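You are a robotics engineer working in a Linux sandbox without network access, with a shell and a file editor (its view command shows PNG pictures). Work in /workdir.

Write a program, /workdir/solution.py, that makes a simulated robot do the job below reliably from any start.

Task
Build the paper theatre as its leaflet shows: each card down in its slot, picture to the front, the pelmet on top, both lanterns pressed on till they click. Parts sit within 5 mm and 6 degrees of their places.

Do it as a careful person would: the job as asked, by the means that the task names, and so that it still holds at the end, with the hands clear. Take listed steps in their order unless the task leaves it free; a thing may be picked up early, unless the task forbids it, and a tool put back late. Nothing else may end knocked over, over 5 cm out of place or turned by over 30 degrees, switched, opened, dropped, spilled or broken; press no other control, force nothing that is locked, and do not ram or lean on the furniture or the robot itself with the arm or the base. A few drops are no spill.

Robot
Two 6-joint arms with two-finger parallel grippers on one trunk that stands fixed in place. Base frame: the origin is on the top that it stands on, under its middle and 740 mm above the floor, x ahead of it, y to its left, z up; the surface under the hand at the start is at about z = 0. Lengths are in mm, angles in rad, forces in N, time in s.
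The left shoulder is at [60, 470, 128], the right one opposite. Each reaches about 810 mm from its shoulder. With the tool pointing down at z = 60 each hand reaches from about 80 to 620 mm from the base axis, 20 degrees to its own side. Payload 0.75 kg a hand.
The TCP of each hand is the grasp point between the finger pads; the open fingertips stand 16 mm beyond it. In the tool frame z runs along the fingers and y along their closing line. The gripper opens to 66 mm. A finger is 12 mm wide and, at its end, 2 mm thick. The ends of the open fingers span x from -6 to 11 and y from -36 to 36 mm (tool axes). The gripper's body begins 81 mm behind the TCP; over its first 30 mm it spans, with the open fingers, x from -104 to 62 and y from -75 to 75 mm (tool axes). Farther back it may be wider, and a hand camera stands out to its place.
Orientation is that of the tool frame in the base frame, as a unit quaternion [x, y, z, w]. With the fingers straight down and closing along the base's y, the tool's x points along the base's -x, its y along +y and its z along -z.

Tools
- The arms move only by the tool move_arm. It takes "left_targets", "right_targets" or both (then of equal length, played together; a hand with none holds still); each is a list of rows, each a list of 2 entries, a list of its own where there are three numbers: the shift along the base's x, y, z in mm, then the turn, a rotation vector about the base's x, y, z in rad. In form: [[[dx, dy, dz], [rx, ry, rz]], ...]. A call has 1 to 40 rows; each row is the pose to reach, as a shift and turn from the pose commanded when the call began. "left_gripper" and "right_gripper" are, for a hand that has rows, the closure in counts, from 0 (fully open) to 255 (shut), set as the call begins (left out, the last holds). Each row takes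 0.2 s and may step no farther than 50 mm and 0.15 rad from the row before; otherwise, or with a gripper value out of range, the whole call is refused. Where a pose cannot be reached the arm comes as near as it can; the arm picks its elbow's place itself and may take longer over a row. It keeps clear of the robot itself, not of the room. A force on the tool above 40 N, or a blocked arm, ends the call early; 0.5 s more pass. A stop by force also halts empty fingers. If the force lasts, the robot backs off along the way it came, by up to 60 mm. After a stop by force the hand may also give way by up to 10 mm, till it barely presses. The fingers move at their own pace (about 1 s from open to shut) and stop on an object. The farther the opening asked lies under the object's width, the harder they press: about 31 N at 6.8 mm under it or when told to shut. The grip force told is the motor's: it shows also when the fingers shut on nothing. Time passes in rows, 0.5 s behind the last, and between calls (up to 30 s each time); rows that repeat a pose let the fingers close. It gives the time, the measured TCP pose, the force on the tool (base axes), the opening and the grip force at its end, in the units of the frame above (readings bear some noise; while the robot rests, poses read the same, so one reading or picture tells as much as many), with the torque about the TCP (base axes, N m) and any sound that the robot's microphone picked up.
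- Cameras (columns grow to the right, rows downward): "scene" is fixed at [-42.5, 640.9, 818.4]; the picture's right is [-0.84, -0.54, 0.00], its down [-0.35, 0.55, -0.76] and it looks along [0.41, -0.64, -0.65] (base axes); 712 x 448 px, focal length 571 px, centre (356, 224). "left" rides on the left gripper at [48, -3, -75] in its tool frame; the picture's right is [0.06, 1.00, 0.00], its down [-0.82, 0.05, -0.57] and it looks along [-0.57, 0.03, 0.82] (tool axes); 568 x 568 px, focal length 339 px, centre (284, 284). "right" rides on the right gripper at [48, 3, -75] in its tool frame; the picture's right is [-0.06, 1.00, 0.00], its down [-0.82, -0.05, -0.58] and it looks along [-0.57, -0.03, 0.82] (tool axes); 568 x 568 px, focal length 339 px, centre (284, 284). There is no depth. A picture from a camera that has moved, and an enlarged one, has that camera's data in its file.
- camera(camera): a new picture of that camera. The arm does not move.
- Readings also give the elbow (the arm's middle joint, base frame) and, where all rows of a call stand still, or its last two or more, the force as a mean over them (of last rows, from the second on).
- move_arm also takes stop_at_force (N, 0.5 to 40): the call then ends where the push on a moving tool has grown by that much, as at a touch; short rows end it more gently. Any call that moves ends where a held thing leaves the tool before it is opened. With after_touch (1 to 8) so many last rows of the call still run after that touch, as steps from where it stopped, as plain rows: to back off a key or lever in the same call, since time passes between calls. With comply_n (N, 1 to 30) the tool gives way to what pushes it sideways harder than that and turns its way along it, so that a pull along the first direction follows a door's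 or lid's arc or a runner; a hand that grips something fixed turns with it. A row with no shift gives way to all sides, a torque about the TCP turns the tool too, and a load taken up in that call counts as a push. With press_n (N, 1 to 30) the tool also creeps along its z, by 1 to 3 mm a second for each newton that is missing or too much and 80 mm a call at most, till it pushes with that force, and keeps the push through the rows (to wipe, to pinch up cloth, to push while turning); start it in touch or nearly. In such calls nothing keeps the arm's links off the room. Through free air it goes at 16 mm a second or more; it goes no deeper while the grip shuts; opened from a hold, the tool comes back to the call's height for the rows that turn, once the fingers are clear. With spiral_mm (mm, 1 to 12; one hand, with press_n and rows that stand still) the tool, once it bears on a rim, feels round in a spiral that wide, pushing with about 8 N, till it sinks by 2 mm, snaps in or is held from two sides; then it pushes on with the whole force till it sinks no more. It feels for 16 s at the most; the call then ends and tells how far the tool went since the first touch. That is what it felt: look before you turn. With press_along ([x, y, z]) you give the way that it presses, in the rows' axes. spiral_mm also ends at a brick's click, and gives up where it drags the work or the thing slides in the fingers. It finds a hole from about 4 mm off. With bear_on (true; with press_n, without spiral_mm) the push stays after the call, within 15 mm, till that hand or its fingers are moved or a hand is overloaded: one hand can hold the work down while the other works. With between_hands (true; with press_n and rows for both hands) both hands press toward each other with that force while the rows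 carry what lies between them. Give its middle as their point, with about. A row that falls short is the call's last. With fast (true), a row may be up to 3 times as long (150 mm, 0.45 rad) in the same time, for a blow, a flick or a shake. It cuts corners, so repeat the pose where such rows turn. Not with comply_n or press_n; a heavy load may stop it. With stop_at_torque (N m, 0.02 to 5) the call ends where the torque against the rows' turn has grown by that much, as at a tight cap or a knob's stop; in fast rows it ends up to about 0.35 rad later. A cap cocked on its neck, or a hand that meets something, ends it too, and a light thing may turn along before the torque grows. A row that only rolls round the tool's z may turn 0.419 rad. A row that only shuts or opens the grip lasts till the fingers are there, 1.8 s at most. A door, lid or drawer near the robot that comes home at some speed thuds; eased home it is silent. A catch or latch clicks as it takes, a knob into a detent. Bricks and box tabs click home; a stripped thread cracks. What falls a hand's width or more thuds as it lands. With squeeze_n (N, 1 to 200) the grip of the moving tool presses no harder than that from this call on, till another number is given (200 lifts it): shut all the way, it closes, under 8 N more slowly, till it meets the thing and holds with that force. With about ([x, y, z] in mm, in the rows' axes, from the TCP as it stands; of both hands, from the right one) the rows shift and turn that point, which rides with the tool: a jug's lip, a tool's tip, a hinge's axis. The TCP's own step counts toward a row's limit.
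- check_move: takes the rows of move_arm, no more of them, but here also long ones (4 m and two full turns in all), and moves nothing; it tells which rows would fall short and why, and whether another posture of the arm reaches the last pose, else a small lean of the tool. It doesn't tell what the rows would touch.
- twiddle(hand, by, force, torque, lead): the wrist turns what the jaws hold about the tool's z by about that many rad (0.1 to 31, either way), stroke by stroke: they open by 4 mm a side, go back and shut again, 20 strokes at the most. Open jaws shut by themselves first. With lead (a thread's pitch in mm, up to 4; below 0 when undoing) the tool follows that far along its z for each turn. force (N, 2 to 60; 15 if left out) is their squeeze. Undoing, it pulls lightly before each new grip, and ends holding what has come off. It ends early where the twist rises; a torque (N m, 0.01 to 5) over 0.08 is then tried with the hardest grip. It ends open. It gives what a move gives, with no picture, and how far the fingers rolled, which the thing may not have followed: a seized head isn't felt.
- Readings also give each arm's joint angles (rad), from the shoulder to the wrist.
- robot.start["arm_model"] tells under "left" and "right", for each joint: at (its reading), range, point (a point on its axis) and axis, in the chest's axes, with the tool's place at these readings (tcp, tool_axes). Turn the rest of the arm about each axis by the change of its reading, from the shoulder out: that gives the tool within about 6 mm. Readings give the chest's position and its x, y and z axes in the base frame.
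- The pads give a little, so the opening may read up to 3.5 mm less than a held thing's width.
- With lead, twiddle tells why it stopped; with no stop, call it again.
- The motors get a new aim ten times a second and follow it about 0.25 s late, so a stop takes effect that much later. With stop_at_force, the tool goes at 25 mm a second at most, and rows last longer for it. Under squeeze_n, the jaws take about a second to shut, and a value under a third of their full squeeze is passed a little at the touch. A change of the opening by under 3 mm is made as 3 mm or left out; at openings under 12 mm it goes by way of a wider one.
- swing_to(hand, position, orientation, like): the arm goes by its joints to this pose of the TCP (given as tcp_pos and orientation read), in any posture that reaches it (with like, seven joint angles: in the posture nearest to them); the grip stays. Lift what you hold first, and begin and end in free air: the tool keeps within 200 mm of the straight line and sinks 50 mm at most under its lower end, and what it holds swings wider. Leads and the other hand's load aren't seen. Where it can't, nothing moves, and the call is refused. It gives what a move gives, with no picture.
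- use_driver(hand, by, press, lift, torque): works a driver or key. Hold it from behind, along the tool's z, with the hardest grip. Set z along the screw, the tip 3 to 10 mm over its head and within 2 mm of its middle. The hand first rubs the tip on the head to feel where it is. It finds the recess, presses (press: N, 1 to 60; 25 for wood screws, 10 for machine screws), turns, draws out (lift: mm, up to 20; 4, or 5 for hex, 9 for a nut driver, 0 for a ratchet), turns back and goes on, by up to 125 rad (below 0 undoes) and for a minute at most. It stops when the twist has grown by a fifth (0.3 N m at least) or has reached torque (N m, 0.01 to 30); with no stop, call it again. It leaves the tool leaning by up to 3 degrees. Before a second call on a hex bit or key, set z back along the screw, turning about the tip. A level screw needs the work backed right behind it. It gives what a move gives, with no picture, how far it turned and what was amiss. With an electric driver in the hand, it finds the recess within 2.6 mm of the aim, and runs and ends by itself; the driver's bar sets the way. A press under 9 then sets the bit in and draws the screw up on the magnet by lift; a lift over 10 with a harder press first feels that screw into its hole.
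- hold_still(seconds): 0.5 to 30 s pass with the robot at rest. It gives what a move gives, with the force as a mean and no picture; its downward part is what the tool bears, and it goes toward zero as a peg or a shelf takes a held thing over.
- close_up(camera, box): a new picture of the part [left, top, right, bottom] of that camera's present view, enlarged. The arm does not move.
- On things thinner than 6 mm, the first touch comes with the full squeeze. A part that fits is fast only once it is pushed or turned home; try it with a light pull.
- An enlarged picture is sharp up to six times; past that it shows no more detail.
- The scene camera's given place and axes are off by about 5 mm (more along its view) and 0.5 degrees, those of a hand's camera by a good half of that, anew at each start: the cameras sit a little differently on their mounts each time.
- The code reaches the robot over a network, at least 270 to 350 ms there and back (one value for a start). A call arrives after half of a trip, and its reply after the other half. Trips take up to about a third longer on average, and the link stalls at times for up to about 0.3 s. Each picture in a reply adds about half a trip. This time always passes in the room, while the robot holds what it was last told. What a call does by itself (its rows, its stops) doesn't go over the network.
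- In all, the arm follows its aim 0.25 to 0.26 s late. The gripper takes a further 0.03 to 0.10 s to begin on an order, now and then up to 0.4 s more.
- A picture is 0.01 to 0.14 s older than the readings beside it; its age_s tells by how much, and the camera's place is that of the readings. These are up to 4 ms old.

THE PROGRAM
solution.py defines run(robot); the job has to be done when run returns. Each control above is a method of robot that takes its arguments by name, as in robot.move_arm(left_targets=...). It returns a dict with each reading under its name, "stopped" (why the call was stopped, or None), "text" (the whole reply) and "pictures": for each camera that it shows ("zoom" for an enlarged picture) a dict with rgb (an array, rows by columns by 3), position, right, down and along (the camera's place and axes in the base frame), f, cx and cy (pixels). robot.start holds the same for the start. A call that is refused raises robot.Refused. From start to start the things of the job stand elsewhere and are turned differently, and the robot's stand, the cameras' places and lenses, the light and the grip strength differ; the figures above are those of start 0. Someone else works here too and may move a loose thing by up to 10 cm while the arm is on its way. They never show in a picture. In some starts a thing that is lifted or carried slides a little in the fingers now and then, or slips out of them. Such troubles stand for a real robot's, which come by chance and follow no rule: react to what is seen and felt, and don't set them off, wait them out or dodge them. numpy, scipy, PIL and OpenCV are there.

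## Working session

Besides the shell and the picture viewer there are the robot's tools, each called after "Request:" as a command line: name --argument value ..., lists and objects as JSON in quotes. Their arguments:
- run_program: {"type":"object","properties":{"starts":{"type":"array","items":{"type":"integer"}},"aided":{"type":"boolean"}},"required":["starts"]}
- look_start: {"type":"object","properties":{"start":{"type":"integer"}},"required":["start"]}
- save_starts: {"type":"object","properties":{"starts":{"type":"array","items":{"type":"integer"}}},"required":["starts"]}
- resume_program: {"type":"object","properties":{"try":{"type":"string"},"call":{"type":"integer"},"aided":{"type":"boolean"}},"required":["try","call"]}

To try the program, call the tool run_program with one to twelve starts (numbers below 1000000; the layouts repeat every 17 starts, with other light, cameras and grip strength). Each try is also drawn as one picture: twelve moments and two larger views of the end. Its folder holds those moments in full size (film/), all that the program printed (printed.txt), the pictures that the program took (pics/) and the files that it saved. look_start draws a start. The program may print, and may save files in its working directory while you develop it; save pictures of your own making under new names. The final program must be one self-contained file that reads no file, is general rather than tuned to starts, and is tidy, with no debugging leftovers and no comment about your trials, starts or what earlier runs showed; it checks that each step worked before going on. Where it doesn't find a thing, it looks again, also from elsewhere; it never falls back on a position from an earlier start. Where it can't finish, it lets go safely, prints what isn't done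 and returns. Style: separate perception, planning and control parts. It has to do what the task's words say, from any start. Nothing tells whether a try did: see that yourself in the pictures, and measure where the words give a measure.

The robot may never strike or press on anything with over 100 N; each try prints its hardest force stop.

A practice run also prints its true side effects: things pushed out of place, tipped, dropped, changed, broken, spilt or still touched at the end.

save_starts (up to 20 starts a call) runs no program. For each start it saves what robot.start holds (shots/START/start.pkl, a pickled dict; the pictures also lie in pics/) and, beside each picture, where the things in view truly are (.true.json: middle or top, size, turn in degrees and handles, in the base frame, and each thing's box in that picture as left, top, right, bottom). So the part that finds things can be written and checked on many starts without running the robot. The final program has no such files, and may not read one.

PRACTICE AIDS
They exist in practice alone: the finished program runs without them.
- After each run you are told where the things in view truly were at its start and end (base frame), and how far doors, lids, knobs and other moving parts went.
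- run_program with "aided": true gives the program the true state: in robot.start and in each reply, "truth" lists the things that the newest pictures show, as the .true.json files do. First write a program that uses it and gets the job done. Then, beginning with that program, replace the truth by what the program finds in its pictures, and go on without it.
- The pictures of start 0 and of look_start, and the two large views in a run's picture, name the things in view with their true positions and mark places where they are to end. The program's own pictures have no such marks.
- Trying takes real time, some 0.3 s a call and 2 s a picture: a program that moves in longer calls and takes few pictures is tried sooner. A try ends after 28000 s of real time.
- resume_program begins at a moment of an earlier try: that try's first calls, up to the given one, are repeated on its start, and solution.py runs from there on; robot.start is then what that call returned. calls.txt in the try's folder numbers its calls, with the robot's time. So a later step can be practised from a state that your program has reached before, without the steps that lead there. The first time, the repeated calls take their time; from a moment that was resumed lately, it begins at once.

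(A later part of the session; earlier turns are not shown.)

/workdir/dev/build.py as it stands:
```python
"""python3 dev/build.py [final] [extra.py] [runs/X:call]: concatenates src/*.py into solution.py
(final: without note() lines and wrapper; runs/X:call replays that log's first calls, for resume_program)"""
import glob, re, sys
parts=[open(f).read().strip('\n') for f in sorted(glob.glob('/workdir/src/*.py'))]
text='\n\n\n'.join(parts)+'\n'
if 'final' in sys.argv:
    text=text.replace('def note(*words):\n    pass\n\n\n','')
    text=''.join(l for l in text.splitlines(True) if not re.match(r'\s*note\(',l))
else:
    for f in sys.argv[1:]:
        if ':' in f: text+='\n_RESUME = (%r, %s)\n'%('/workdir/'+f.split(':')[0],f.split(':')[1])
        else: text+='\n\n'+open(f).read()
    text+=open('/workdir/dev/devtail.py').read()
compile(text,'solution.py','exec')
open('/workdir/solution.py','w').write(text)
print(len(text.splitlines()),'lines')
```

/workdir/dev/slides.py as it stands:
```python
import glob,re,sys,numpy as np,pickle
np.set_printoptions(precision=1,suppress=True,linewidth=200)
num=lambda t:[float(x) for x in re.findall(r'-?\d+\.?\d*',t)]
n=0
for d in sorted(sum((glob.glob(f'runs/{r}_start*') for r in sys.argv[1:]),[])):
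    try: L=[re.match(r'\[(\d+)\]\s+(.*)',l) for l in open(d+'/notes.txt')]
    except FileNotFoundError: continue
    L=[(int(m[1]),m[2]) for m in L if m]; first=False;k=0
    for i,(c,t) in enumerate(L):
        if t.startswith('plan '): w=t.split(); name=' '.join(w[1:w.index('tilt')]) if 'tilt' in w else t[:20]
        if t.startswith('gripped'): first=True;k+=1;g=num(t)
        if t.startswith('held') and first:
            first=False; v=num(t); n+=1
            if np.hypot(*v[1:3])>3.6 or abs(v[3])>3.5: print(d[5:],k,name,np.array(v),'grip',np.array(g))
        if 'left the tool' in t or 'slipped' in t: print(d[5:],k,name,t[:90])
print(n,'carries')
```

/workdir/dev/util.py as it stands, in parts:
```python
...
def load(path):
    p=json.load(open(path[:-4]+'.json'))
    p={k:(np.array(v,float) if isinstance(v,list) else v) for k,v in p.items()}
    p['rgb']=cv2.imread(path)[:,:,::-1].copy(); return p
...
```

```bash
cd /workdir && python3 dev/slides.py 029 030 033 | cut -c1-220; python3 - <<'EOF'
import pickle
st,L=pickle.load(open('/workdir/runs/030_start28/log.pkl','rb'))
for i,(n,a,r) in enumerate(L):
    if r.get('stopped'):
        for j in range(i-3,i+1):
            n,a,r=L[j]; print(j+1,n,len(a.get('right_targets',[])),r['clock'],r['right_tcp_pos'],r['right_gripper_width'],r['right_gripper_force'],r['right_contact_force'],r['stopped'],r.get('heard'))
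EOF
```

```text
029_start20 2 lantern right [-0.7 -0.7 -0.7 -3.6  0.   0.   0.9] grip [14.8 -0.9 -0.5  1.5  0.1 -0.   0.1]
029_start21 12 blossom tree right [ 0.2 -1.7 -5.2  0.4 -0.1  0.1  1. ] grip [ 2.2 -0.1 -0.5  1.8  0.5 -0.9  0.3]
029_start21 16 right curtain right [-0.8 -1.7 -4.4 -0.3  0.2  0.2  0.9] grip [ 2.2  0.1  0.1  1.1 -0.9  1.1  0.3]
029_start23 1 lantern right [-0.3 -1.3 -0.8 -5.2  0.   0.   0.9] grip [15.   0.   0.2  1.2 -0.1  0.  -0.3]
029_start23 9 fir tree right [ 0.5 -1.5 -5.5 -0.5 -0.   0.2  1. ] grip [ 2.3  0.   0.3  1.9 -0.2 -0.6 -0.9]
029_start24 13 left curtain right [-0.8 -0.  -6.5 -0.4  0.1 -0.2  1. ] grip [ 2.2  0.3 -0.4  2.1 -0.7  1.2 -0.5]
030_start28 16 pelmet right FAULT the right arm was stopped in row 5 (right hand): the held thing left the tool; the c
030_start30 1 lantern right [-0.4 -2.  -1.2 -7.7  0.   0.   0.9] grip [15.1  0.4  0.3  1.6 -0.2 -0.4  0.1]
030_start30 9 fir tree right [ 0.  -0.1 -6.3 -0.5 -0.   0.   0.9] grip [ 2.3 -1.2 -0.   2.5 -0.2 -0.4 -0.4]
030_start30 11 blossom tree right [-0.  -1.8 -4.1 -0.8  0.  -0.   1. ] grip [ 2.3 -0.5  0.5  1.4 -0.2 -0.4 -0.2]
030_start32 1 lantern right [-0.4 -0.9 -0.9 -4.3  0.   0.   0.9] grip [15.   0.2  0.4  0.2  0.1 -0.4 -0.2]
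030_start32 3 lantern right [-0.6 -1.2 -0.4 -4.3  0.   0.   0.9] grip [14.8  0.  -0.5  1.3 -0.1 -0.3 -0.1]
030_start32 5 goose right [-0.   1.3 -0.4  3.8  0.   0.   0.9] grip [ 2.2 -1.4  0.4  0.2  0.1 -0.3 -0.8]
030_start32 13 night sky left [ 0.   6.5 -3.4  2.8 -0.   0.   1. ] grip [ 2.  -0.3  0.3  3.2 -0.5 -0.8  0.7]
030_start33 11 blossom tree right [ 0.  -1.3 -4.8 -0.3 -0.   0.   0.9] grip [ 2.3  0.  -0.   2.3 -0.2 -0.6 -0.4]
030_start33 13 left curtain right [-0.  -2.3 -4.2 -0.6  0.  -0.   0.9] grip [ 2.1  0.  -0.6  0.3 -0.5  1.2 -0.8]
033_start26 14 night sky left [ 0.   3.1 -2.9  2.2 -0.  -0.   0.9] grip [ 1.9 -1.7 -0.   1.1  0.  -0.2  0.3]
033_start35 14 right curtain right [-0.  -1.6 -3.4  0.   0.   0.   0.9] grip [ 2.2 -0.3  0.2  1.8 -0.9  1.2 -0.7]
033_start38 16 right curtain right [-0.  -3.8  0.1 -0.9  0.   0.   0.9] grip [ 2.2 -0.1  0.   1.6  0.2 -0.8  0.5]
033_start39 9 fir tree right [ 0.1 -0.2 -5.4  0.1 -0.   0.   1. ] grip [ 2.3 -0.5 -0.3  1.6 -0.7 -0.6 -0.3]
033_start39 11 blossom tree right [ 0.  -0.1 -6.1  0.4 -0.  -0.   0.9] grip [ 2.3 -0.5  0.4  1.3 -0.8 -0.7 -0.4]
033_start40 11 blossom tree right [-0.  -2.  -3.5 -0.9  0.  -0.   0.9] grip [ 2.5  0.2  0.2  1.4 -0.8 -0.3 -0.2]
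033_start41 2 lantern right [-0.7 -0.8 -1.6 -3.8  0.   0.   0.8] grip [14.7  0.4  0.7  2.1  0.5 -0.3  0.2]
033_start43 13 blossom tree right [-0.   1.8 -4.8 -0.3  0.  -0.   1. ] grip [ 2.4 -0.3 -0.1 -0.2  0.  -0.3  0.1]
033_start44 9 fir tree right [ 0.  -0.6 -4.5 -0.1 -0.   0.   0.9] grip [ 2.5  0.1 -0.1  0.1 -0.  -0.3  0.1]
033_start44 15 right curtain right [-0.  -0.8 -4.2  0.2  0.   0.   1. ] grip [ 2.2 -0.1 -0.2  2.3 -1.2  1.2 -0.1]
392 carries
620 move_arm 3 1079.7 [286.7, -342.6, 41.2] 31.1 0.0 [2.4, 0.9, 7.7] None None
621 move_arm 3 1081.5 [286.6, -342.8, 40.7] 10.3 33.1 [0.2, 0.6, 8.1] None None
622 move_arm 4 1083.2 [287.1, -345.2, 58.3] 9.9 32.8 [-0.3, 1.1, -12.6] None None
623 move_arm 16 1085.4 [288.3, -348.6, 171.2] 0.0 25.2 [-1.5, -0.9, -1.0] stopped in row 5 (right hand): the held thing left the tool; the commanded pose is now the measured one None
```

```bash
cd /workdir && python3 dev/build.py && rm -rf dev/src_034 && cp -r src dev/src_034
```

```text
2305 lines
```

Request:
run_program --starts '[37,45,46,47,48,49,50,51,52,54,55,59]'

```text
start 37: the program ran to its end; ended at 1196 s after 647 calls; force stops 0; side effects: none; picture: runs/034_start37/film.png
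truly, at the start (base frame, mm): flower bed card middle [184.0, 128.0, 21.0], turned -90.0 degrees; goose card middle [234.0, 58.0, 37.0], turned -90.0 degrees; owl card middle [234.0, 198.0, 40.0], turned -90.0 degrees; cake card middle [234.0, 128.0, 45.0], turned -90.0 degrees; hills card middle [289.0, 128.0, 37.0], turned -90.0 degrees; night sky card middle [356.0, 128.0, 69.0], turned -90.0 degrees; blossom tree card middle [287.0, -278.0, 57.0], turned -90.0 degrees; blossom tree card middle [291.0, -418.0, 57.0], turned -90.0 degrees; fir tree card middle [287.0, -348.0, 60.0], turned -90.0 degrees; fir tree card middle [352.0, -423.0, 60.0], turned -90.0 degrees; curtain card middle [352.0, -351.0, 71.0], turned -90.0 degrees; curtain card middle [356.0, -265.0, 71.0], turned -90.0 degrees; red pelmet middle [234.0, -348.0, 25.0], turned -90.0 degrees; yellow lantern middle [190.0, -290.0, 27.0], turned -98.0 degrees; yellow lantern middle [193.0, -354.0, 27.0], turned -86.0 degrees; album leaflet middle [563.0, 550.0, 133.0], turned -90.0 degrees
truly, at the end (base frame, mm): flower bed card middle [214.0, -112.0, 27.0], turned -90.0 degrees; goose card middle [238.0, -87.0, 43.0], turned -90.0 degrees; owl card middle [237.0, -137.0, 46.0], turned -91.0 degrees; cake card middle [262.0, -113.0, 51.0], turned -90.0 degrees; hills card middle [286.0, -112.0, 43.0], turned -91.0 degrees; night sky card middle [312.0, -112.0, 75.0], turned -90.0 degrees; blossom tree card middle [238.0, -42.0, 63.0], turned -91.0 degrees; blossom tree card middle [237.0, -183.0, 63.0], turned -91.0 degrees; fir tree card middle [264.0, -63.0, 66.0], turned -90.0 degrees; fir tree card middle [261.0, -163.0, 66.0], turned -91.0 degrees; curtain card middle [189.0, -36.0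, 77.0], turned -90.0 degrees; curtain card middle [190.0, -187.0, 77.0], turned -90.0 degrees; red pelmet middle [189.0, -112.0, 153.0], turned -89.0 degrees; yellow lantern middle [190.0, -146.0, 33.0], turned -11.0 degrees; yellow lantern middle [190.0, -78.0, 33.0], turned -28.0 degrees; album front cover middle [262.0, 350.0, 18.0], turned -90.0 degrees
The theatre is built.

start 45: the program ran to its end; ended at 1223 s after 680 calls; force stops 0; side effects: none; picture: runs/034_start45/film.png
truly, at the start (base frame, mm): flower bed card middle [234.0, 128.0, 21.0], turned -90.0 degrees; goose card middle [284.0, 58.0, 37.0], turned -90.0 degrees; owl card middle [284.0, 198.0, 40.0], turned -90.0 degrees; cake card middle [284.0, 128.0, 45.0], turned -90.0 degrees; hills card middle [339.0, 128.0, 37.0], turned -90.0 degrees; night sky card middle [406.0, 128.0, 69.0], turned -90.0 degrees; blossom tree card middle [338.0, -278.0, 57.0], turned -90.0 degrees; blossom tree card middle [341.0, -418.0, 57.0], turned -90.0 degrees; fir tree card middle [338.0, -348.0, 60.0], turned -90.0 degrees; fir tree card middle [403.0, -423.0, 60.0], turned -90.0 degrees; curtain card middle [402.0, -350.0, 71.0], turned -90.0 degrees; curtain card middle [406.0, -265.0, 71.0], turned -90.0 degrees; red pelmet middle [284.0, -348.0, 25.0], turned -90.0 degrees; yellow lantern middle [248.0, -300.0, 24.0], turned -86.0 degrees; yellow lantern middle [249.0, -356.0, 27.0], turned -88.0 degrees; spacer strip middle [362.0, 450.0, 15.0], turned -90.0 degrees
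truly, at the end (base frame, mm): flower bed card middle [263.0, -114.0, 27.0], turned -89.0 degrees; goose card middle [286.0, -89.0, 43.0], turned -89.0 degrees; owl card middle [287.0, -139.0, 46.0], turned -89.0 degrees; cake card middle [311.0, -114.0, 51.0], turned -89.0 degrees; hills card middle [335.0, -113.0, 43.0], turned -89.0 degrees; night sky card middle [356.0, -113.0, 75.0], turned -89.0 degrees; blossom tree card middle [286.0, -43.0, 63.0], turned -89.0 degrees; blossom tree card middle [288.0, -183.0, 63.0], turned -89.0 degrees; fir tree card middle [310.0, -63.0, 66.0], turned -89.0 degrees; fir tree card middle [311.0, -164.0, 66.0], turned -89.0 degrees; curtain card middle [237.0, -39.0, 77.0], turned -88.0 degrees; curtain card middle [241.0, -189.0, 77.0], turned -88.0 degrees; red pelmet middle [239.0, -116.0, 153.0], turned -88.0 degrees; yellow lantern middle [239.0, -148.0, 33.0], turned 97.0 degrees; yellow lantern middle [238.0, -81.0, 33.0], turned -26.0 degrees; album front cover middle [312.0, 350.0, 18.0], turned -90.0 degrees
The theatre is built.

start 46: the program ran to its end; ended at 1137 s after 624 calls; force stops 0; side effects: none; picture: runs/034_start46/film.png
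truly, at the start (base frame, mm): flower bed card middle [234.0, 128.0, 21.0], turned -90.0 degrees; goose card middle [284.0, 58.0, 37.0], turned -90.0 degrees; owl card middle [284.0, 198.0, 40.0], turned -90.0 degrees; cake card middle [284.0, 128.0, 45.0], turned -90.0 degrees; hills card middle [339.0, 128.0, 37.0], turned -90.0 degrees; night sky card middle [406.0, 128.0, 69.0], turned -90.0 degrees; blossom tree card middle [337.0, -278.0, 57.0], turned -90.0 degrees; blossom tree card middle [341.0, -418.0, 57.0], turned -90.0 degrees; fir tree card middle [337.0, -348.0, 60.0], turned -90.0 degrees; fir tree card middle [402.0, -423.0, 60.0], turned -90.0 degrees; curtain card middle [402.0, -351.0, 71.0], turned -90.0 degrees; curtain card middle [406.0, -265.0, 71.0], turned -90.0 degrees; red pelmet middle [284.0, -348.0, 25.0], turned -90.0 degrees; yellow lantern middle [244.0, -270.0, 27.0], turned -101.0 degrees; yellow lantern middle [244.0, -376.0, 27.0], turned -86.0 degrees; spacer strip middle [362.0, 450.0, 15.0], turned -90.0 degrees
truly, at the end (base frame, mm): flower bed card middle [262.0, -107.0, 27.0], turned -89.0 degrees; goose card middle [285.0, -82.0, 43.0], turned -89.0 degrees; owl card middle [286.0, -132.0, 46.0], turned -89.0 degrees; cake card middle [310.0, -107.0, 51.0], turned -89.0 degrees; hills card middle [334.0, -106.0, 43.0], turned -89.0 degrees; night sky card middle [360.0, -107.0, 75.0], turned -89.0 degrees; blossom tree card middle [283.0, -37.0, 63.0], turned -89.0 degrees; blossom tree card middle [287.0, -177.0, 63.0], turned -89.0 degrees; fir tree card middle [307.0, -57.0, 66.0], turned -89.0 degrees; fir tree card middle [311.0, -157.0, 66.0], turned -89.0 degrees; curtain card middle [237.0, -32.0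, 77.0], turned -88.0 degrees; curtain card middle [240.0, -183.0, 77.0], turned -89.0 degrees; red pelmet middle [240.0, -109.0, 153.0], turned -88.0 degrees; yellow lantern middle [238.0, -142.0, 33.0], turned -49.0 degrees; yellow lantern middle [237.0, -74.0, 33.0], turned -24.0 degrees; spacer strip middle [362.0, 450.0, 15.0], turned -90.0 degrees
The theatre is built.

start 47: the program ran to its end; ended at 1175 s after 654 calls; force stops 0; side effects: none; picture: runs/034_start47/film.png
truly, at the start (base frame, mm): flower bed card middle [184.0, 128.0, 21.0], turned -90.0 degrees; goose card middle [234.0, 58.0, 37.0], turned -90.0 degrees; owl card middle [234.0, 198.0, 40.0], turned -90.0 degrees; cake card middle [234.0, 128.0, 45.0], turned -90.0 degrees; hills card middle [289.0, 128.0, 37.0], turned -90.0 degrees; night sky card middle [356.0, 128.0, 69.0], turned -90.0 degrees; blossom tree card middle [288.0, -278.0, 57.0], turned -90.0 degrees; blossom tree card middle [291.0, -418.0, 57.0], turned -90.0 degrees; fir tree card middle [288.0, -348.0, 60.0], turned -90.0 degrees; fir tree card middle [353.0, -423.0, 60.0], turned -90.0 degrees; curtain card middle [352.0, -350.0, 71.0], turned -90.0 degrees; curtain card middle [356.0, -265.0, 71.0], turned -90.0 degrees; red pelmet middle [234.0, -348.0, 25.0], turned -90.0 degrees; yellow lantern middle [179.0, -270.0, 27.0], turned -95.0 degrees; yellow lantern middle [188.0, -366.0, 27.0], turned -96.0 degrees; theatre stage middle [249.0, -110.0, 15.0], turned -90.0 degrees
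truly, at the end (base frame, mm): flower bed card middle [213.0, -116.0, 27.0], turned -92.0 degrees; goose card middle [238.0, -92.0, 43.0], turned -92.0 degrees; owl card middle [237.0, -142.0, 46.0], turned -93.0 degrees; cake card middle [261.0, -118.0, 51.0], turned -92.0 degrees; hills card middle [285.0, -118.0, 43.0], turned -92.0 degrees; night sky card middle [308.0, -120.0, 75.0], turned -92.0 degrees; blossom tree card middle [240.0, -47.0, 63.0], turned -92.0 degrees; blossom tree card middle [233.0, -187.0, 63.0], turned -92.0 degrees; fir tree card middle [263.0, -69.0, 66.0], turned -92.0 degrees; fir tree card middle [260.0, -169.0, 66.0], turned -92.0 degrees; curtain card middle [192.0, -40.0, 77.0], turned -91.0 degrees; curtain card middle [188.0, -191.0, 77.0], turned -91.0 degrees; red pelmet middle [191.0, -116.0, 153.0], turned -91.0 degrees; yellow lantern middle [188.0, -150.0, 33.0], turned -64.0 degrees; yellow lantern middle [191.0, -82.0, 33.0], turned -37.0 degrees; spacer strip middle [312.0, 500.0, 15.0], turned -90.0 degrees
The theatre is built.

start 48: the program ran to its end; ended at 1156 s after 658 calls; force stops 0; side effects: none; picture: runs/034_start48/film.png
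truly, at the start (base frame, mm): flower bed card middle [234.0, 128.0, 21.0], turned -90.0 degrees; goose card middle [284.0, 58.0, 37.0], turned -90.0 degrees; owl card middle [284.0, 198.0, 40.0], turned -90.0 degrees; cake card middle [284.0, 128.0, 45.0], turned -90.0 degrees; hills card middle [339.0, 128.0, 37.0], turned -90.0 degrees; night sky card middle [406.0, 128.0, 69.0], turned -90.0 degrees; blossom tree card middle [337.0, -278.0, 57.0], turned -90.0 degrees; blossom tree card middle [341.0, -418.0, 57.0], turned -90.0 degrees; fir tree card middle [337.0, -348.0, 60.0], turned -90.0 degrees; fir tree card middle [402.0, -423.0, 60.0], turned -90.0 degrees; curtain card middle [402.0, -351.0, 71.0], turned -90.0 degrees; curtain card middle [406.0, -265.0, 71.0], turned -90.0 degrees; red pelmet middle [284.0, -348.0, 25.0], turned -90.0 degrees; yellow lantern middle [236.0, -318.0, 24.0], turned 106.0 degrees; yellow lantern middle [243.0, -383.0, 27.0], turned -85.0 degrees; theatre stage middle [299.0, -110.0, 15.0], turned -90.0 degrees
truly, at the end (base frame, mm): flower bed card middle [258.0, -103.0, 27.0], turned -89.0 degrees; goose card middle [282.0, -78.0, 43.0], turned -89.0 degrees; owl card middle [283.0, -127.0, 46.0], turned -89.0 degrees; cake card middle [305.0, -102.0, 51.0], turned -89.0 degrees; hills card middle [330.0, -101.0, 43.0], turned -89.0 degrees; night sky card middle [352.0, -101.0, 75.0], turned -89.0 degrees; blossom tree card middle [280.0, -33.0, 63.0], turned -89.0 degrees; blossom tree card middle [283.0, -173.0, 63.0], turned -89.0 degrees; fir tree card middle [305.0, -53.0, 66.0], turned -89.0 degrees; fir tree card middle [309.0, -153.0, 66.0], turned -89.0 degrees; curtain card middle [232.0, -28.0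, 77.0], turned -88.0 degrees; curtain card middle [236.0, -178.0, 77.0], turned -88.0 degrees; red pelmet middle [235.0, -104.0, 153.0], turned -88.0 degrees; yellow lantern middle [235.0, -138.0, 33.0], turned 119.0 degrees; yellow lantern middle [234.0, -70.0, 33.0], turned -24.0 degrees; spacer strip middle [362.0, 450.0, 15.0], turned -90.0 degrees
The theatre is built.

start 49: the program ran to its end; ended at 1213 s after 645 calls; force stops 1, the hardest at 40 N; side effects: none; picture: runs/034_start49/film.png
truly, at the start (base frame, mm): flower bed card middle [234.0, 128.0, 21.0], turned -90.0 degrees; goose card middle [284.0, 58.0, 37.0], turned -90.0 degrees; owl card middle [284.0, 198.0, 40.0], turned -90.0 degrees; cake card middle [284.0, 128.0, 45.0], turned -90.0 degrees; hills card middle [339.0, 128.0, 37.0], turned -90.0 degrees; night sky card middle [406.0, 128.0, 69.0], turned -90.0 degrees; blossom tree card middle [338.0, -278.0, 57.0], turned -90.0 degrees; blossom tree card middle [341.0, -418.0, 57.0], turned -90.0 degrees; fir tree card middle [338.0, -348.0, 60.0], turned -90.0 degrees; fir tree card middle [403.0, -423.0, 60.0], turned -90.0 degrees; curtain card middle [402.0, -350.0, 71.0], turned -90.0 degrees; curtain card middle [406.0, -265.0, 71.0], turned -90.0 degrees; red pelmet middle [284.0, -348.0, 25.0], turned -90.0 degrees; yellow lantern middle [231.0, -317.0, 24.0], turned -63.0 degrees; yellow lantern middle [243.0, -381.0, 27.0], turned -114.0 degrees; spacer strip middle [362.0, 450.0, 15.0], turned -90.0 degrees
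truly, at the end (base frame, mm): flower bed card middle [262.0, -109.0, 27.0], turned -90.0 degrees; goose card middle [287.0, -84.0, 43.0], turned -90.0 degrees; owl card middle [286.0, -134.0, 46.0], turned -90.0 degrees; cake card middle [311.0, -109.0, 51.0], turned -91.0 degrees; hills card middle [334.0, -109.0, 43.0], turned -90.0 degrees; night sky card middle [358.0, -109.0, 75.0], turned -90.0 degrees; blossom tree card middle [287.0, -39.0, 63.0], turned -90.0 degrees; blossom tree card middle [286.0, -179.0, 63.0], turned -90.0 degrees; fir tree card middle [311.0, -59.0, 66.0], turned -90.0 degrees; fir tree card middle [310.0, -159.0, 66.0], turned -90.0 degrees; curtain card middle [239.0, -33.0, 77.0], turned -90.0 degrees; curtain card middle [240.0, -184.0, 77.0], turned -90.0 degrees; red pelmet middle [240.0, -110.0, 153.0], turned -89.0 degrees; yellow lantern middle [238.0, -143.0, 33.0], turned 103.0 degrees; yellow lantern middle [239.0, -75.0, 33.0], turned -61.0 degrees; album front cover middle [312.0, 350.0, 18.0], turned -90.0 degrees
The theatre is built.

start 50: the program ran to its end; ended at 1105 s after 621 calls; force stops 0; side effects: none; picture: runs/034_start50/film.png
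truly, at the start (base frame, mm): flower bed card middle [234.0, 178.0, 21.0], turned -90.0 degrees; goose card middle [284.0, 108.0, 37.0], turned -90.0 degrees; owl card middle [284.0, 248.0, 40.0], turned -90.0 degrees; cake card middle [284.0, 178.0, 45.0], turned -90.0 degrees; hills card middle [339.0, 178.0, 37.0], turned -90.0 degrees; night sky card middle [406.0, 178.0, 69.0], turned -90.0 degrees; blossom tree card middle [338.0, -228.0, 57.0], turned -90.0 degrees; blossom tree card middle [341.0, -368.0, 57.0], turned -90.0 degrees; fir tree card middle [338.0, -298.0, 60.0], turned -90.0 degrees; fir tree card middle [403.0, -373.0, 60.0], turned -90.0 degrees; curtain card middle [402.0, -300.0, 71.0], turned -90.0 degrees; curtain card middle [406.0, -215.0, 71.0], turned -90.0 degrees; red pelmet middle [284.0, -298.0, 25.0], turned -90.0 degrees; yellow lantern middle [249.0, -276.0, 27.0], turned -72.0 degrees; yellow lantern middle [231.0, -377.0, 27.0], turned -93.0 degrees; theatre stage middle [299.0, -60.0, 15.0], turned -90.0 degrees
truly, at the end (base frame, mm): flower bed card middle [263.0, -59.0, 27.0], turned -90.0 degrees; goose card middle [287.0, -34.0, 43.0], turned -90.0 degrees; owl card middle [287.0, -85.0, 46.0], turned -90.0 degrees; cake card middle [311.0, -59.0, 51.0], turned -90.0 degrees; hills card middle [335.0, -59.0, 43.0], turned -90.0 degrees; night sky card middle [357.0, -59.0, 75.0], turned -90.0 degrees; blossom tree card middle [287.0, 11.0, 63.0], turned -90.0 degrees; blossom tree card middle [287.0, -130.0, 63.0], turned -90.0 degrees; fir tree card middle [311.0, -10.0, 66.0], turned -89.0 degrees; fir tree card middle [311.0, -109.0, 66.0], turned -89.0 degrees; curtain card middle [239.0, 16.0, 77.0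], turned -89.0 degrees; curtain card middle [241.0, -136.0, 77.0], turned -89.0 degrees; red pelmet middle [241.0, -61.0, 153.0], turned -89.0 degrees; yellow lantern middle [239.0, -26.0, 33.0], turned 16.0 degrees; yellow lantern middle [239.0, -94.0, 33.0], turned -28.0 degrees; thumb nut middle [224.0, 475.0, 12.0], turned -90.0 degrees
The theatre is built.

start 51: the program ran to its end; ended at 1213 s after 689 calls; force stops 0; side effects: none; picture: runs/034_start51/film.png
truly, at the start (base frame, mm): flower bed card middle [234.0, 128.0, 21.0], turned -90.0 degrees; goose card middle [284.0, 58.0, 37.0], turned -90.0 degrees; owl card middle [284.0, 198.0, 40.0], turned -90.0 degrees; cake card middle [284.0, 128.0, 45.0], turned -90.0 degrees; hills card middle [339.0, 128.0, 37.0], turned -90.0 degrees; night sky card middle [406.0, 128.0, 69.0], turned -90.0 degrees; blossom tree card middle [337.0, -278.0, 57.0], turned -90.0 degrees; blossom tree card middle [341.0, -418.0, 57.0], turned -90.0 degrees; fir tree card middle [337.0, -348.0, 60.0], turned -90.0 degrees; fir tree card middle [402.0, -423.0, 60.0], turned -90.0 degrees; curtain card middle [402.0, -351.0, 71.0], turned -90.0 degrees; curtain card middle [406.0, -265.0, 71.0], turned -90.0 degrees; red pelmet middle [284.0, -348.0, 25.0], turned -90.0 degrees; yellow lantern middle [250.0, -316.0, 27.0], turned -82.0 degrees; yellow lantern middle [244.0, -402.0, 24.0], turned 172.0 degrees; theatre stage middle [299.0, -110.0, 15.0], turned -90.0 degrees
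truly, at the end (base frame, mm): flower bed card middle [263.0, -113.0, 27.0], turned -90.0 degrees; goose card middle [286.0, -89.0, 43.0], turned -89.0 degrees; owl card middle [287.0, -138.0, 46.0], turned -90.0 degrees; cake card middle [311.0, -114.0, 51.0], turned -90.0 degrees; hills card middle [335.0, -113.0, 43.0], turned -89.0 degrees; night sky card middle [361.0, -113.0, 75.0], turned -89.0 degrees; blossom tree card middle [284.0, -43.0, 63.0], turned -89.0 degrees; blossom tree card middle [287.0, -184.0, 63.0], turned -89.0 degrees; fir tree card middle [312.0, -64.0, 66.0], turned -89.0 degrees; fir tree card middle [311.0, -164.0, 66.0], turned -89.0 degrees; curtain card middle [238.0, -39.0, 77.0], turned -89.0 degrees; curtain card middle [241.0, -189.0, 77.0], turned -89.0 degrees; red pelmet middle [240.0, -115.0, 153.0], turned -89.0 degrees; yellow lantern middle [238.0, -80.0, 33.0], turned 11.0 degrees; yellow lantern middle [239.0, -148.0, 33.0], turned 120.0 degrees; thumb nut middle [224.0, 425.0, 12.0], turned -90.0 degrees
The theatre is built.

start 52: the program ran to its end; ended at 521 s after 240 calls; force stops 0; side effects: none; picture: runs/034_start52/film.png
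truly, at the start (base frame, mm): flower bed card middle [234.0, 128.0, 21.0], turned -90.0 degrees; goose card middle [284.0, 58.0, 37.0], turned -90.0 degrees; owl card middle [284.0, 198.0, 40.0], turned -90.0 degrees; cake card middle [284.0, 128.0, 45.0], turned -90.0 degrees; hills card middle [339.0, 128.0, 37.0], turned -90.0 degrees; night sky card middle [406.0, 128.0, 69.0], turned -90.0 degrees; blossom tree card middle [337.0, -278.0, 57.0], turned -90.0 degrees; blossom tree card middle [341.0, -418.0, 57.0], turned -90.0 degrees; fir tree card middle [337.0, -348.0, 60.0], turned -90.0 degrees; fir tree card middle [402.0, -423.0, 60.0], turned -90.0 degrees; curtain card middle [402.0, -351.0, 71.0], turned -90.0 degrees; curtain card middle [406.0, -265.0, 71.0], turned -90.0 degrees; red pelmet middle [284.0, -348.0, 25.0], turned -90.0 degrees; yellow lantern middle [233.0, -327.0, 27.0], turned -102.0 degrees; yellow lantern middle [250.0, -391.0, 27.0], turned -97.0 degrees; spacer strip middle [362.0, 450.0, 15.0], turned -90.0 degrees
truly, at the end (base frame, mm): flower bed card middle [261.0, -115.0, 27.0], turned -89.0 degrees; goose card middle [284.0, 59.0, 37.0], turned -90.0 degrees; owl card middle [284.0, 198.0, 40.0], turned -90.0 degrees; cake card middle [284.0, 128.0, 45.0], turned -90.0 degrees; hills card middle [339.0, 128.0, 37.0], turned -90.0 degrees; night sky card middle [406.0, 128.0, 69.0], turned -90.0 degrees; blossom tree card middle [337.0, -278.0, 57.0], turned -90.0 degrees; blossom tree card middle [341.0, -418.0, 57.0], turned -90.0 degrees; fir tree card middle [337.0, -348.0, 60.0], turned -90.0 degrees; fir tree card middle [402.0, -423.0, 60.0], turned -90.0 degrees; curtain card middle [402.0, -351.0, 71.0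], turned -90.0 degrees; curtain card middle [406.0, -265.0, 71.0], turned -90.0 degrees; red pelmet middle [284.0, -348.0, 25.0], turned -90.0 degrees; yellow lantern middle [237.0, -81.0, 33.0], turned -45.0 degrees; yellow lantern middle [238.0, -149.0, 33.0], turned -6.0 degrees; spacer strip middle [362.0, 500.0, 15.0], turned -90.0 degrees
Stopped: something is in the way of taking the goose. Not done: goose, owl, cake, hills, fir tree, fir tree, blossom tree, blossom tree, night sky, left curtain, right curtain, pelmet.

start 54: the program ran to its end; ended at 1171 s after 664 calls; force stops 0; side effects: none; picture: runs/034_start54/film.png
truly, at the start (base frame, mm): flower bed card middle [184.0, 128.0, 21.0], turned -90.0 degrees; goose card middle [234.0, 58.0, 37.0], turned -90.0 degrees; owl card middle [234.0, 198.0, 40.0], turned -90.0 degrees; cake card middle [234.0, 128.0, 45.0], turned -90.0 degrees; hills card middle [289.0, 128.0, 37.0], turned -90.0 degrees; night sky card middle [356.0, 128.0, 69.0], turned -90.0 degrees; blossom tree card middle [287.0, -278.0, 57.0], turned -90.0 degrees; blossom tree card middle [291.0, -418.0, 57.0], turned -90.0 degrees; fir tree card middle [287.0, -348.0, 60.0], turned -90.0 degrees; fir tree card middle [352.0, -423.0, 60.0], turned -90.0 degrees; curtain card middle [352.0, -351.0, 71.0], turned -90.0 degrees; curtain card middle [356.0, -265.0, 71.0], turned -90.0 degrees; red pelmet middle [234.0, -348.0, 25.0], turned -90.0 degrees; yellow lantern middle [190.0, -290.0, 27.0], turned -98.0 degrees; yellow lantern middle [193.0, -354.0, 27.0], turned -86.0 degrees; album leaflet middle [563.0, 550.0, 133.0], turned -90.0 degrees
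truly, at the end (base frame, mm): flower bed card middle [214.0, -115.0, 27.0], turned -91.0 degrees; goose card middle [238.0, -90.0, 43.0], turned -91.0 degrees; owl card middle [238.0, -140.0, 46.0], turned -91.0 degrees; cake card middle [262.0, -116.0, 51.0], turned -91.0 degrees; hills card middle [286.0, -116.0, 43.0], turned -91.0 degrees; night sky card middle [307.0, -116.0, 75.0], turned -91.0 degrees; blossom tree card middle [239.0, -46.0, 63.0], turned -91.0 degrees; blossom tree card middle [237.0, -186.0, 63.0], turned -91.0 degrees; fir tree card middle [262.0, -66.0, 66.0], turned -90.0 degrees; fir tree card middle [261.0, -166.0, 66.0], turned -90.0 degrees; curtain card middle [191.0, -39.0, 77.0], turned -90.0 degrees; curtain card middle [191.0, -189.0, 77.0], turned -90.0 degrees; red pelmet middle [192.0, -116.0, 153.0], turned -89.0 degrees; yellow lantern middle [190.0, -149.0, 33.0], turned -64.0 degrees; yellow lantern middle [190.0, -81.0, 33.0], turned -24.0 degrees; album front cover middle [262.0, 350.0, 18.0], turned -90.0 degrees
The theatre is built.

start 55: the program ran to its end; ended at 1218 s after 714 calls; force stops 0; side effects: none; picture: runs/034_start55/film.png
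truly, at the start (base frame, mm): flower bed card middle [184.0, 78.0, 21.0], turned -90.0 degrees; goose card middle [234.0, 8.0, 37.0], turned -90.0 degrees; owl card middle [234.0, 148.0, 40.0], turned -90.0 degrees; cake card middle [234.0, 78.0, 45.0], turned -90.0 degrees; hills card middle [289.0, 78.0, 37.0], turned -90.0 degrees; night sky card middle [356.0, 78.0, 69.0], turned -90.0 degrees; blossom tree card middle [287.0, -328.0, 57.0], turned -90.0 degrees; blossom tree card middle [291.0, -468.0, 57.0], turned -90.0 degrees; fir tree card middle [287.0, -398.0, 60.0], turned -90.0 degrees; fir tree card middle [352.0, -473.0, 60.0], turned -90.0 degrees; curtain card middle [352.0, -401.0, 71.0], turned -90.0 degrees; curtain card middle [356.0, -315.0, 71.0], turned -90.0 degrees; red pelmet middle [234.0, -398.0, 25.0], turned -90.0 degrees; yellow lantern middle [186.0, -350.0, 27.0], turned -111.0 degrees; yellow lantern middle [188.0, -436.0, 24.0], turned 177.0 degrees; album leaflet middle [563.0, 500.0, 133.0], turned -90.0 degrees
truly, at the end (base frame, mm): flower bed card middle [211.0, -165.0, 27.0], turned -89.0 degrees; goose card middle [235.0, -140.0, 43.0], turned -89.0 degrees; owl card middle [236.0, -190.0, 46.0], turned -89.0 degrees; cake card middle [259.0, -165.0, 51.0], turned -89.0 degrees; hills card middle [283.0, -164.0, 43.0], turned -89.0 degrees; night sky card middle [305.0, -164.0, 75.0], turned -89.0 degrees; blossom tree card middle [234.0, -94.0, 63.0], turned -89.0 degrees; blossom tree card middle [236.0, -235.0, 63.0], turned -89.0 degrees; fir tree card middle [259.0, -114.0, 66.0], turned -89.0 degrees; fir tree card middle [260.0, -215.0, 66.0], turned -89.0 degrees; curtain card middle [186.0, -89.0,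 77.0], turned -88.0 degrees; curtain card middle [189.0, -241.0, 77.0], turned -88.0 degrees; red pelmet middle [187.0, -165.0, 153.0], turned -88.0 degrees; yellow lantern middle [187.0, -131.0, 33.0], turned -46.0 degrees; yellow lantern middle [188.0, -199.0, 33.0], turned 152.0 degrees; spacer strip middle [312.0, 450.0, 15.0], turned -90.0 degrees
The theatre is built.

start 59: the program ran to its end; ended at 105 s after 32 calls; force stops 0; side effects: none; picture: runs/034_start59/film.png
truly, at the start (base frame, mm): flower bed card middle [234.0, 178.0, 21.0], turned -90.0 degrees; goose card middle [284.0, 108.0, 37.0], turned -90.0 degrees; owl card middle [284.0, 248.0, 40.0], turned -90.0 degrees; cake card middle [284.0, 178.0, 45.0], turned -90.0 degrees; hills card middle [339.0, 178.0, 37.0], turned -90.0 degrees; night sky card middle [406.0, 178.0, 69.0], turned -90.0 degrees; blossom tree card middle [337.0, -228.0, 57.0], turned -90.0 degrees; blossom tree card middle [341.0, -368.0, 57.0], turned -90.0 degrees; fir tree card middle [337.0, -298.0, 60.0], turned -90.0 degrees; fir tree card middle [402.0, -373.0, 60.0], turned -90.0 degrees; curtain card middle [402.0, -301.0, 71.0], turned -90.0 degrees; curtain card middle [406.0, -215.0, 71.0], turned -90.0 degrees; red pelmet middle [284.0, -298.0, 25.0], turned -90.0 degrees; yellow lantern middle [229.0, -245.0, 27.0], turned -100.0 degrees; yellow lantern middle [229.0, -320.0, 27.0], turned -92.0 degrees; theatre stage middle [299.0, -60.0, 15.0], turned -90.0 degrees
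truly, at the end (base frame, mm): flower bed card middle [234.0, 178.0, 21.0], turned -90.0 degrees; goose card middle [284.0, 108.0, 37.0], turned -90.0 degrees; owl card middle [284.0, 248.0, 40.0], turned -90.0 degrees; cake card middle [284.0, 178.0, 45.0], turned -90.0 degrees; hills card middle [339.0, 178.0, 37.0], turned -90.0 degrees; night sky card middle [406.0, 178.0, 69.0], turned -90.0 degrees; blossom tree card middle [337.0, -228.0, 57.0], turned -90.0 degrees; blossom tree card middle [341.0, -368.0, 57.0], turned -90.0 degrees; fir tree card middle [337.0, -298.0, 60.0], turned -90.0 degrees; fir tree card middle [402.0, -373.0, 60.0], turned -90.0 degrees; curtain card middle [402.0, -301.0, 71.0], turned -90.0 degrees; curtain card middle [406.0, -215.0, 71.0], turned -90.0 degrees; red pelmet middle [284.0, -298.0, 25.0], turned -90.0 degrees; yellow lantern middle [229.0, -245.0, 27.0], turned -100.0 degrees; yellow lantern middle [229.0, -320.0, 27.0], turned -92.0 degrees; thumb nut middle [224.0, 475.0, 12.0], turned -90.0 degrees
Stopped: an arm has no clear way. Not done: lantern, lantern, flower bed, goose, owl, cake, hills, fir tree, fir tree, blossom tree, blossom tree, night sky, left curtain, right curtain, pelmet.
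```

```bash
cd /workdir; cut -c1-140 runs/034_start59/notes.txt; echo ======; sed -n '/plan goose/,$p' runs/034_start52/notes.txt | cut -c1-120 | head -50; echo =====; grep -n "FAULT\|AGAIN" runs/034_start49/notes.txt | cut -c1-200; python3 dev/att.py 034 | tail -15
```

```text
[10] AGAIN an arm has no clear way
[20] AGAIN an arm has no clear way
[30] GIVE UP n.py", line 1462, in persist
    return action()
  File "solution.py", line 1604, in calibrate_arms
    stage = self.calibrate(right, self.discover_stage())
  File "solution.py", line 1561, in calibrate
    self.crew.travel(arm, goal)
    ~~~~~~~~~~~~~~~~^^^^^^^^^^^
  File "solution.py", line 1511, in travel
    path, other = route(self.world, arm.calibration, arm.joints, goal), self.other(arm)
                  ~~~~~^^^^^^^^^^^^^^^^^^^^^^^^^^^^^^^^^^^^^^^^^^^^^^^
  File "solution.py", line 1060, in route
    raise Trouble('an arm has no clear way')
<run_path>.Trouble: an arm has no clear way

======
[183] plan goose right tilt 16.00 77.00
[187]     lower [-3.29 -2.11 24.33] 0.00 [ -5.  -10.1   2.5]
[188]     lower [-1.29 -0.51 23.53] 0.00 [ -8.4 -16.4   3.8]
[189]     lower [ 1.22  1.25 23.81] 5.88 [ 0.2 -0.8 13.1]
[190]     lower [ 1.48  2.31 24.1 ] 11.76 [ 5.1  6.9 20.2]
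[190] FAULT something is in the way of taking the goose 
[195]   stage [ 0.07  0.98 -0.18  0.1   0.05  0.06] 1.00 303
[197] again goose 0.95
[197] plan goose right tilt 16.00 77.00
[201]     lower [-1.97 -1.12 27.05] 0.00 [2.5 3.9 6.5]
[202]     lower [-1.3   0.02 23.56] 2.12 [-1.5 -1.9  8.8]
[203]     lower [-1.1   2.25 24.24] 8.41 [ 4.8 10.5 17.9]
[204]     lower [-0.95  2.31 24.22] 14.01 [ 3.3  7.7 21. ]
[204] FAULT something is in the way of taking the goose 
[209]   stage [-0.04 -0.17 -0.28  0.15  0.1  -0.07] 1.00 303
[211] again goose 0.96
[211] plan goose right tilt 16.00 77.00
[215]     lower [-0.41 -1.66 23.37] 0.00 [3.7 7.3 5.2]
[216]     lower [-0.43  0.27 23.64] 5.92 [ 7.4 12.4 13.5]
[217]     lower [-0.36  0.74 23.73] 11.66 [ 6.9 10.9 16.9]
[217] FAULT something is in the way of taking the goose 
[222]   stage [-0.09 -0.22 -0.32  0.11  0.13 -0.03] 1.00 302
[224] again goose 0.97
[224] plan goose right tilt 16.00 77.00
[228]     lower [-1.16 -1.59 26.87] 0.00 [-2.  -6.   3.3]
[229]     lower [-1.41 -0.21 23.56] 0.00 [ -4.9 -11.5   5. ]
[230]     lower [-0.78  2.29 24.35] 6.40 [ 1.9  5.1 17.1]
[231]     lower [-0.71  3.35 24.73] 12.40 [ 3.7  7.  19.7]
[231] FAULT something is in the way of taking the goose 
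[236]   stage [-0.02  0.1  -0.14  0.13  0.09 -0.01] 1.00 303
[238] again goose 0.96
[238] GIVE UP ", line 2196, in fit_card
    raise fault
  File "solution.py", line 2164, in attempt
    return handling.carry_out()
           ~~~~~~~~~~~~~~~~~~^^
  File "solution.py", line 1822, in carry_out
    self.fetch()
    ~~~~~~~~~~^^
  File "solution.py", line 1819, in fetch
    self.take()
    ~~~~~~~~~^^
  File "solution.py", line 1685, in take
    self.grasp(self.transfer.start)
    ~~~~~~~~~~^^^^^^^^^^^^^^^^^^^^^
  File "solution.py", line 1673, in grasp
    raise Trouble(f'something is in the way of taking the {self.kind.name}')
<run_path>.Trouble: something is in the way of taking the goose

=====
y -20 -4 2 ok 1.00 clean 0.00
y -4 -3 3 ok 0.33 clean 0.33
y -3 -2 5 ok 0.60 clean 0.40
y -2 -1 21 ok 0.86 clean 0.52
y -1 0 43 ok 0.98 clean 0.95
y 0 1 49 ok 0.98 clean 0.92
y 1 2 7 ok 1.00 clean 1.00
x -9 -1.5 1 ok 1.00 clean 0.00
x -1.5 -1 2 ok 0.00 clean 0.00
x -1 -0.5 6 ok 1.00 clean 0.67
x -0.5 0 23 ok 0.96 clean 0.83
x 0 0.5 40 ok 0.97 clean 0.97
x 0.5 1 32 ok 0.94 clean 0.88
x 1 1.5 16 ok 1.00 clean 0.81
x 1.5 9 10 ok 0.70 clean 0.40
```

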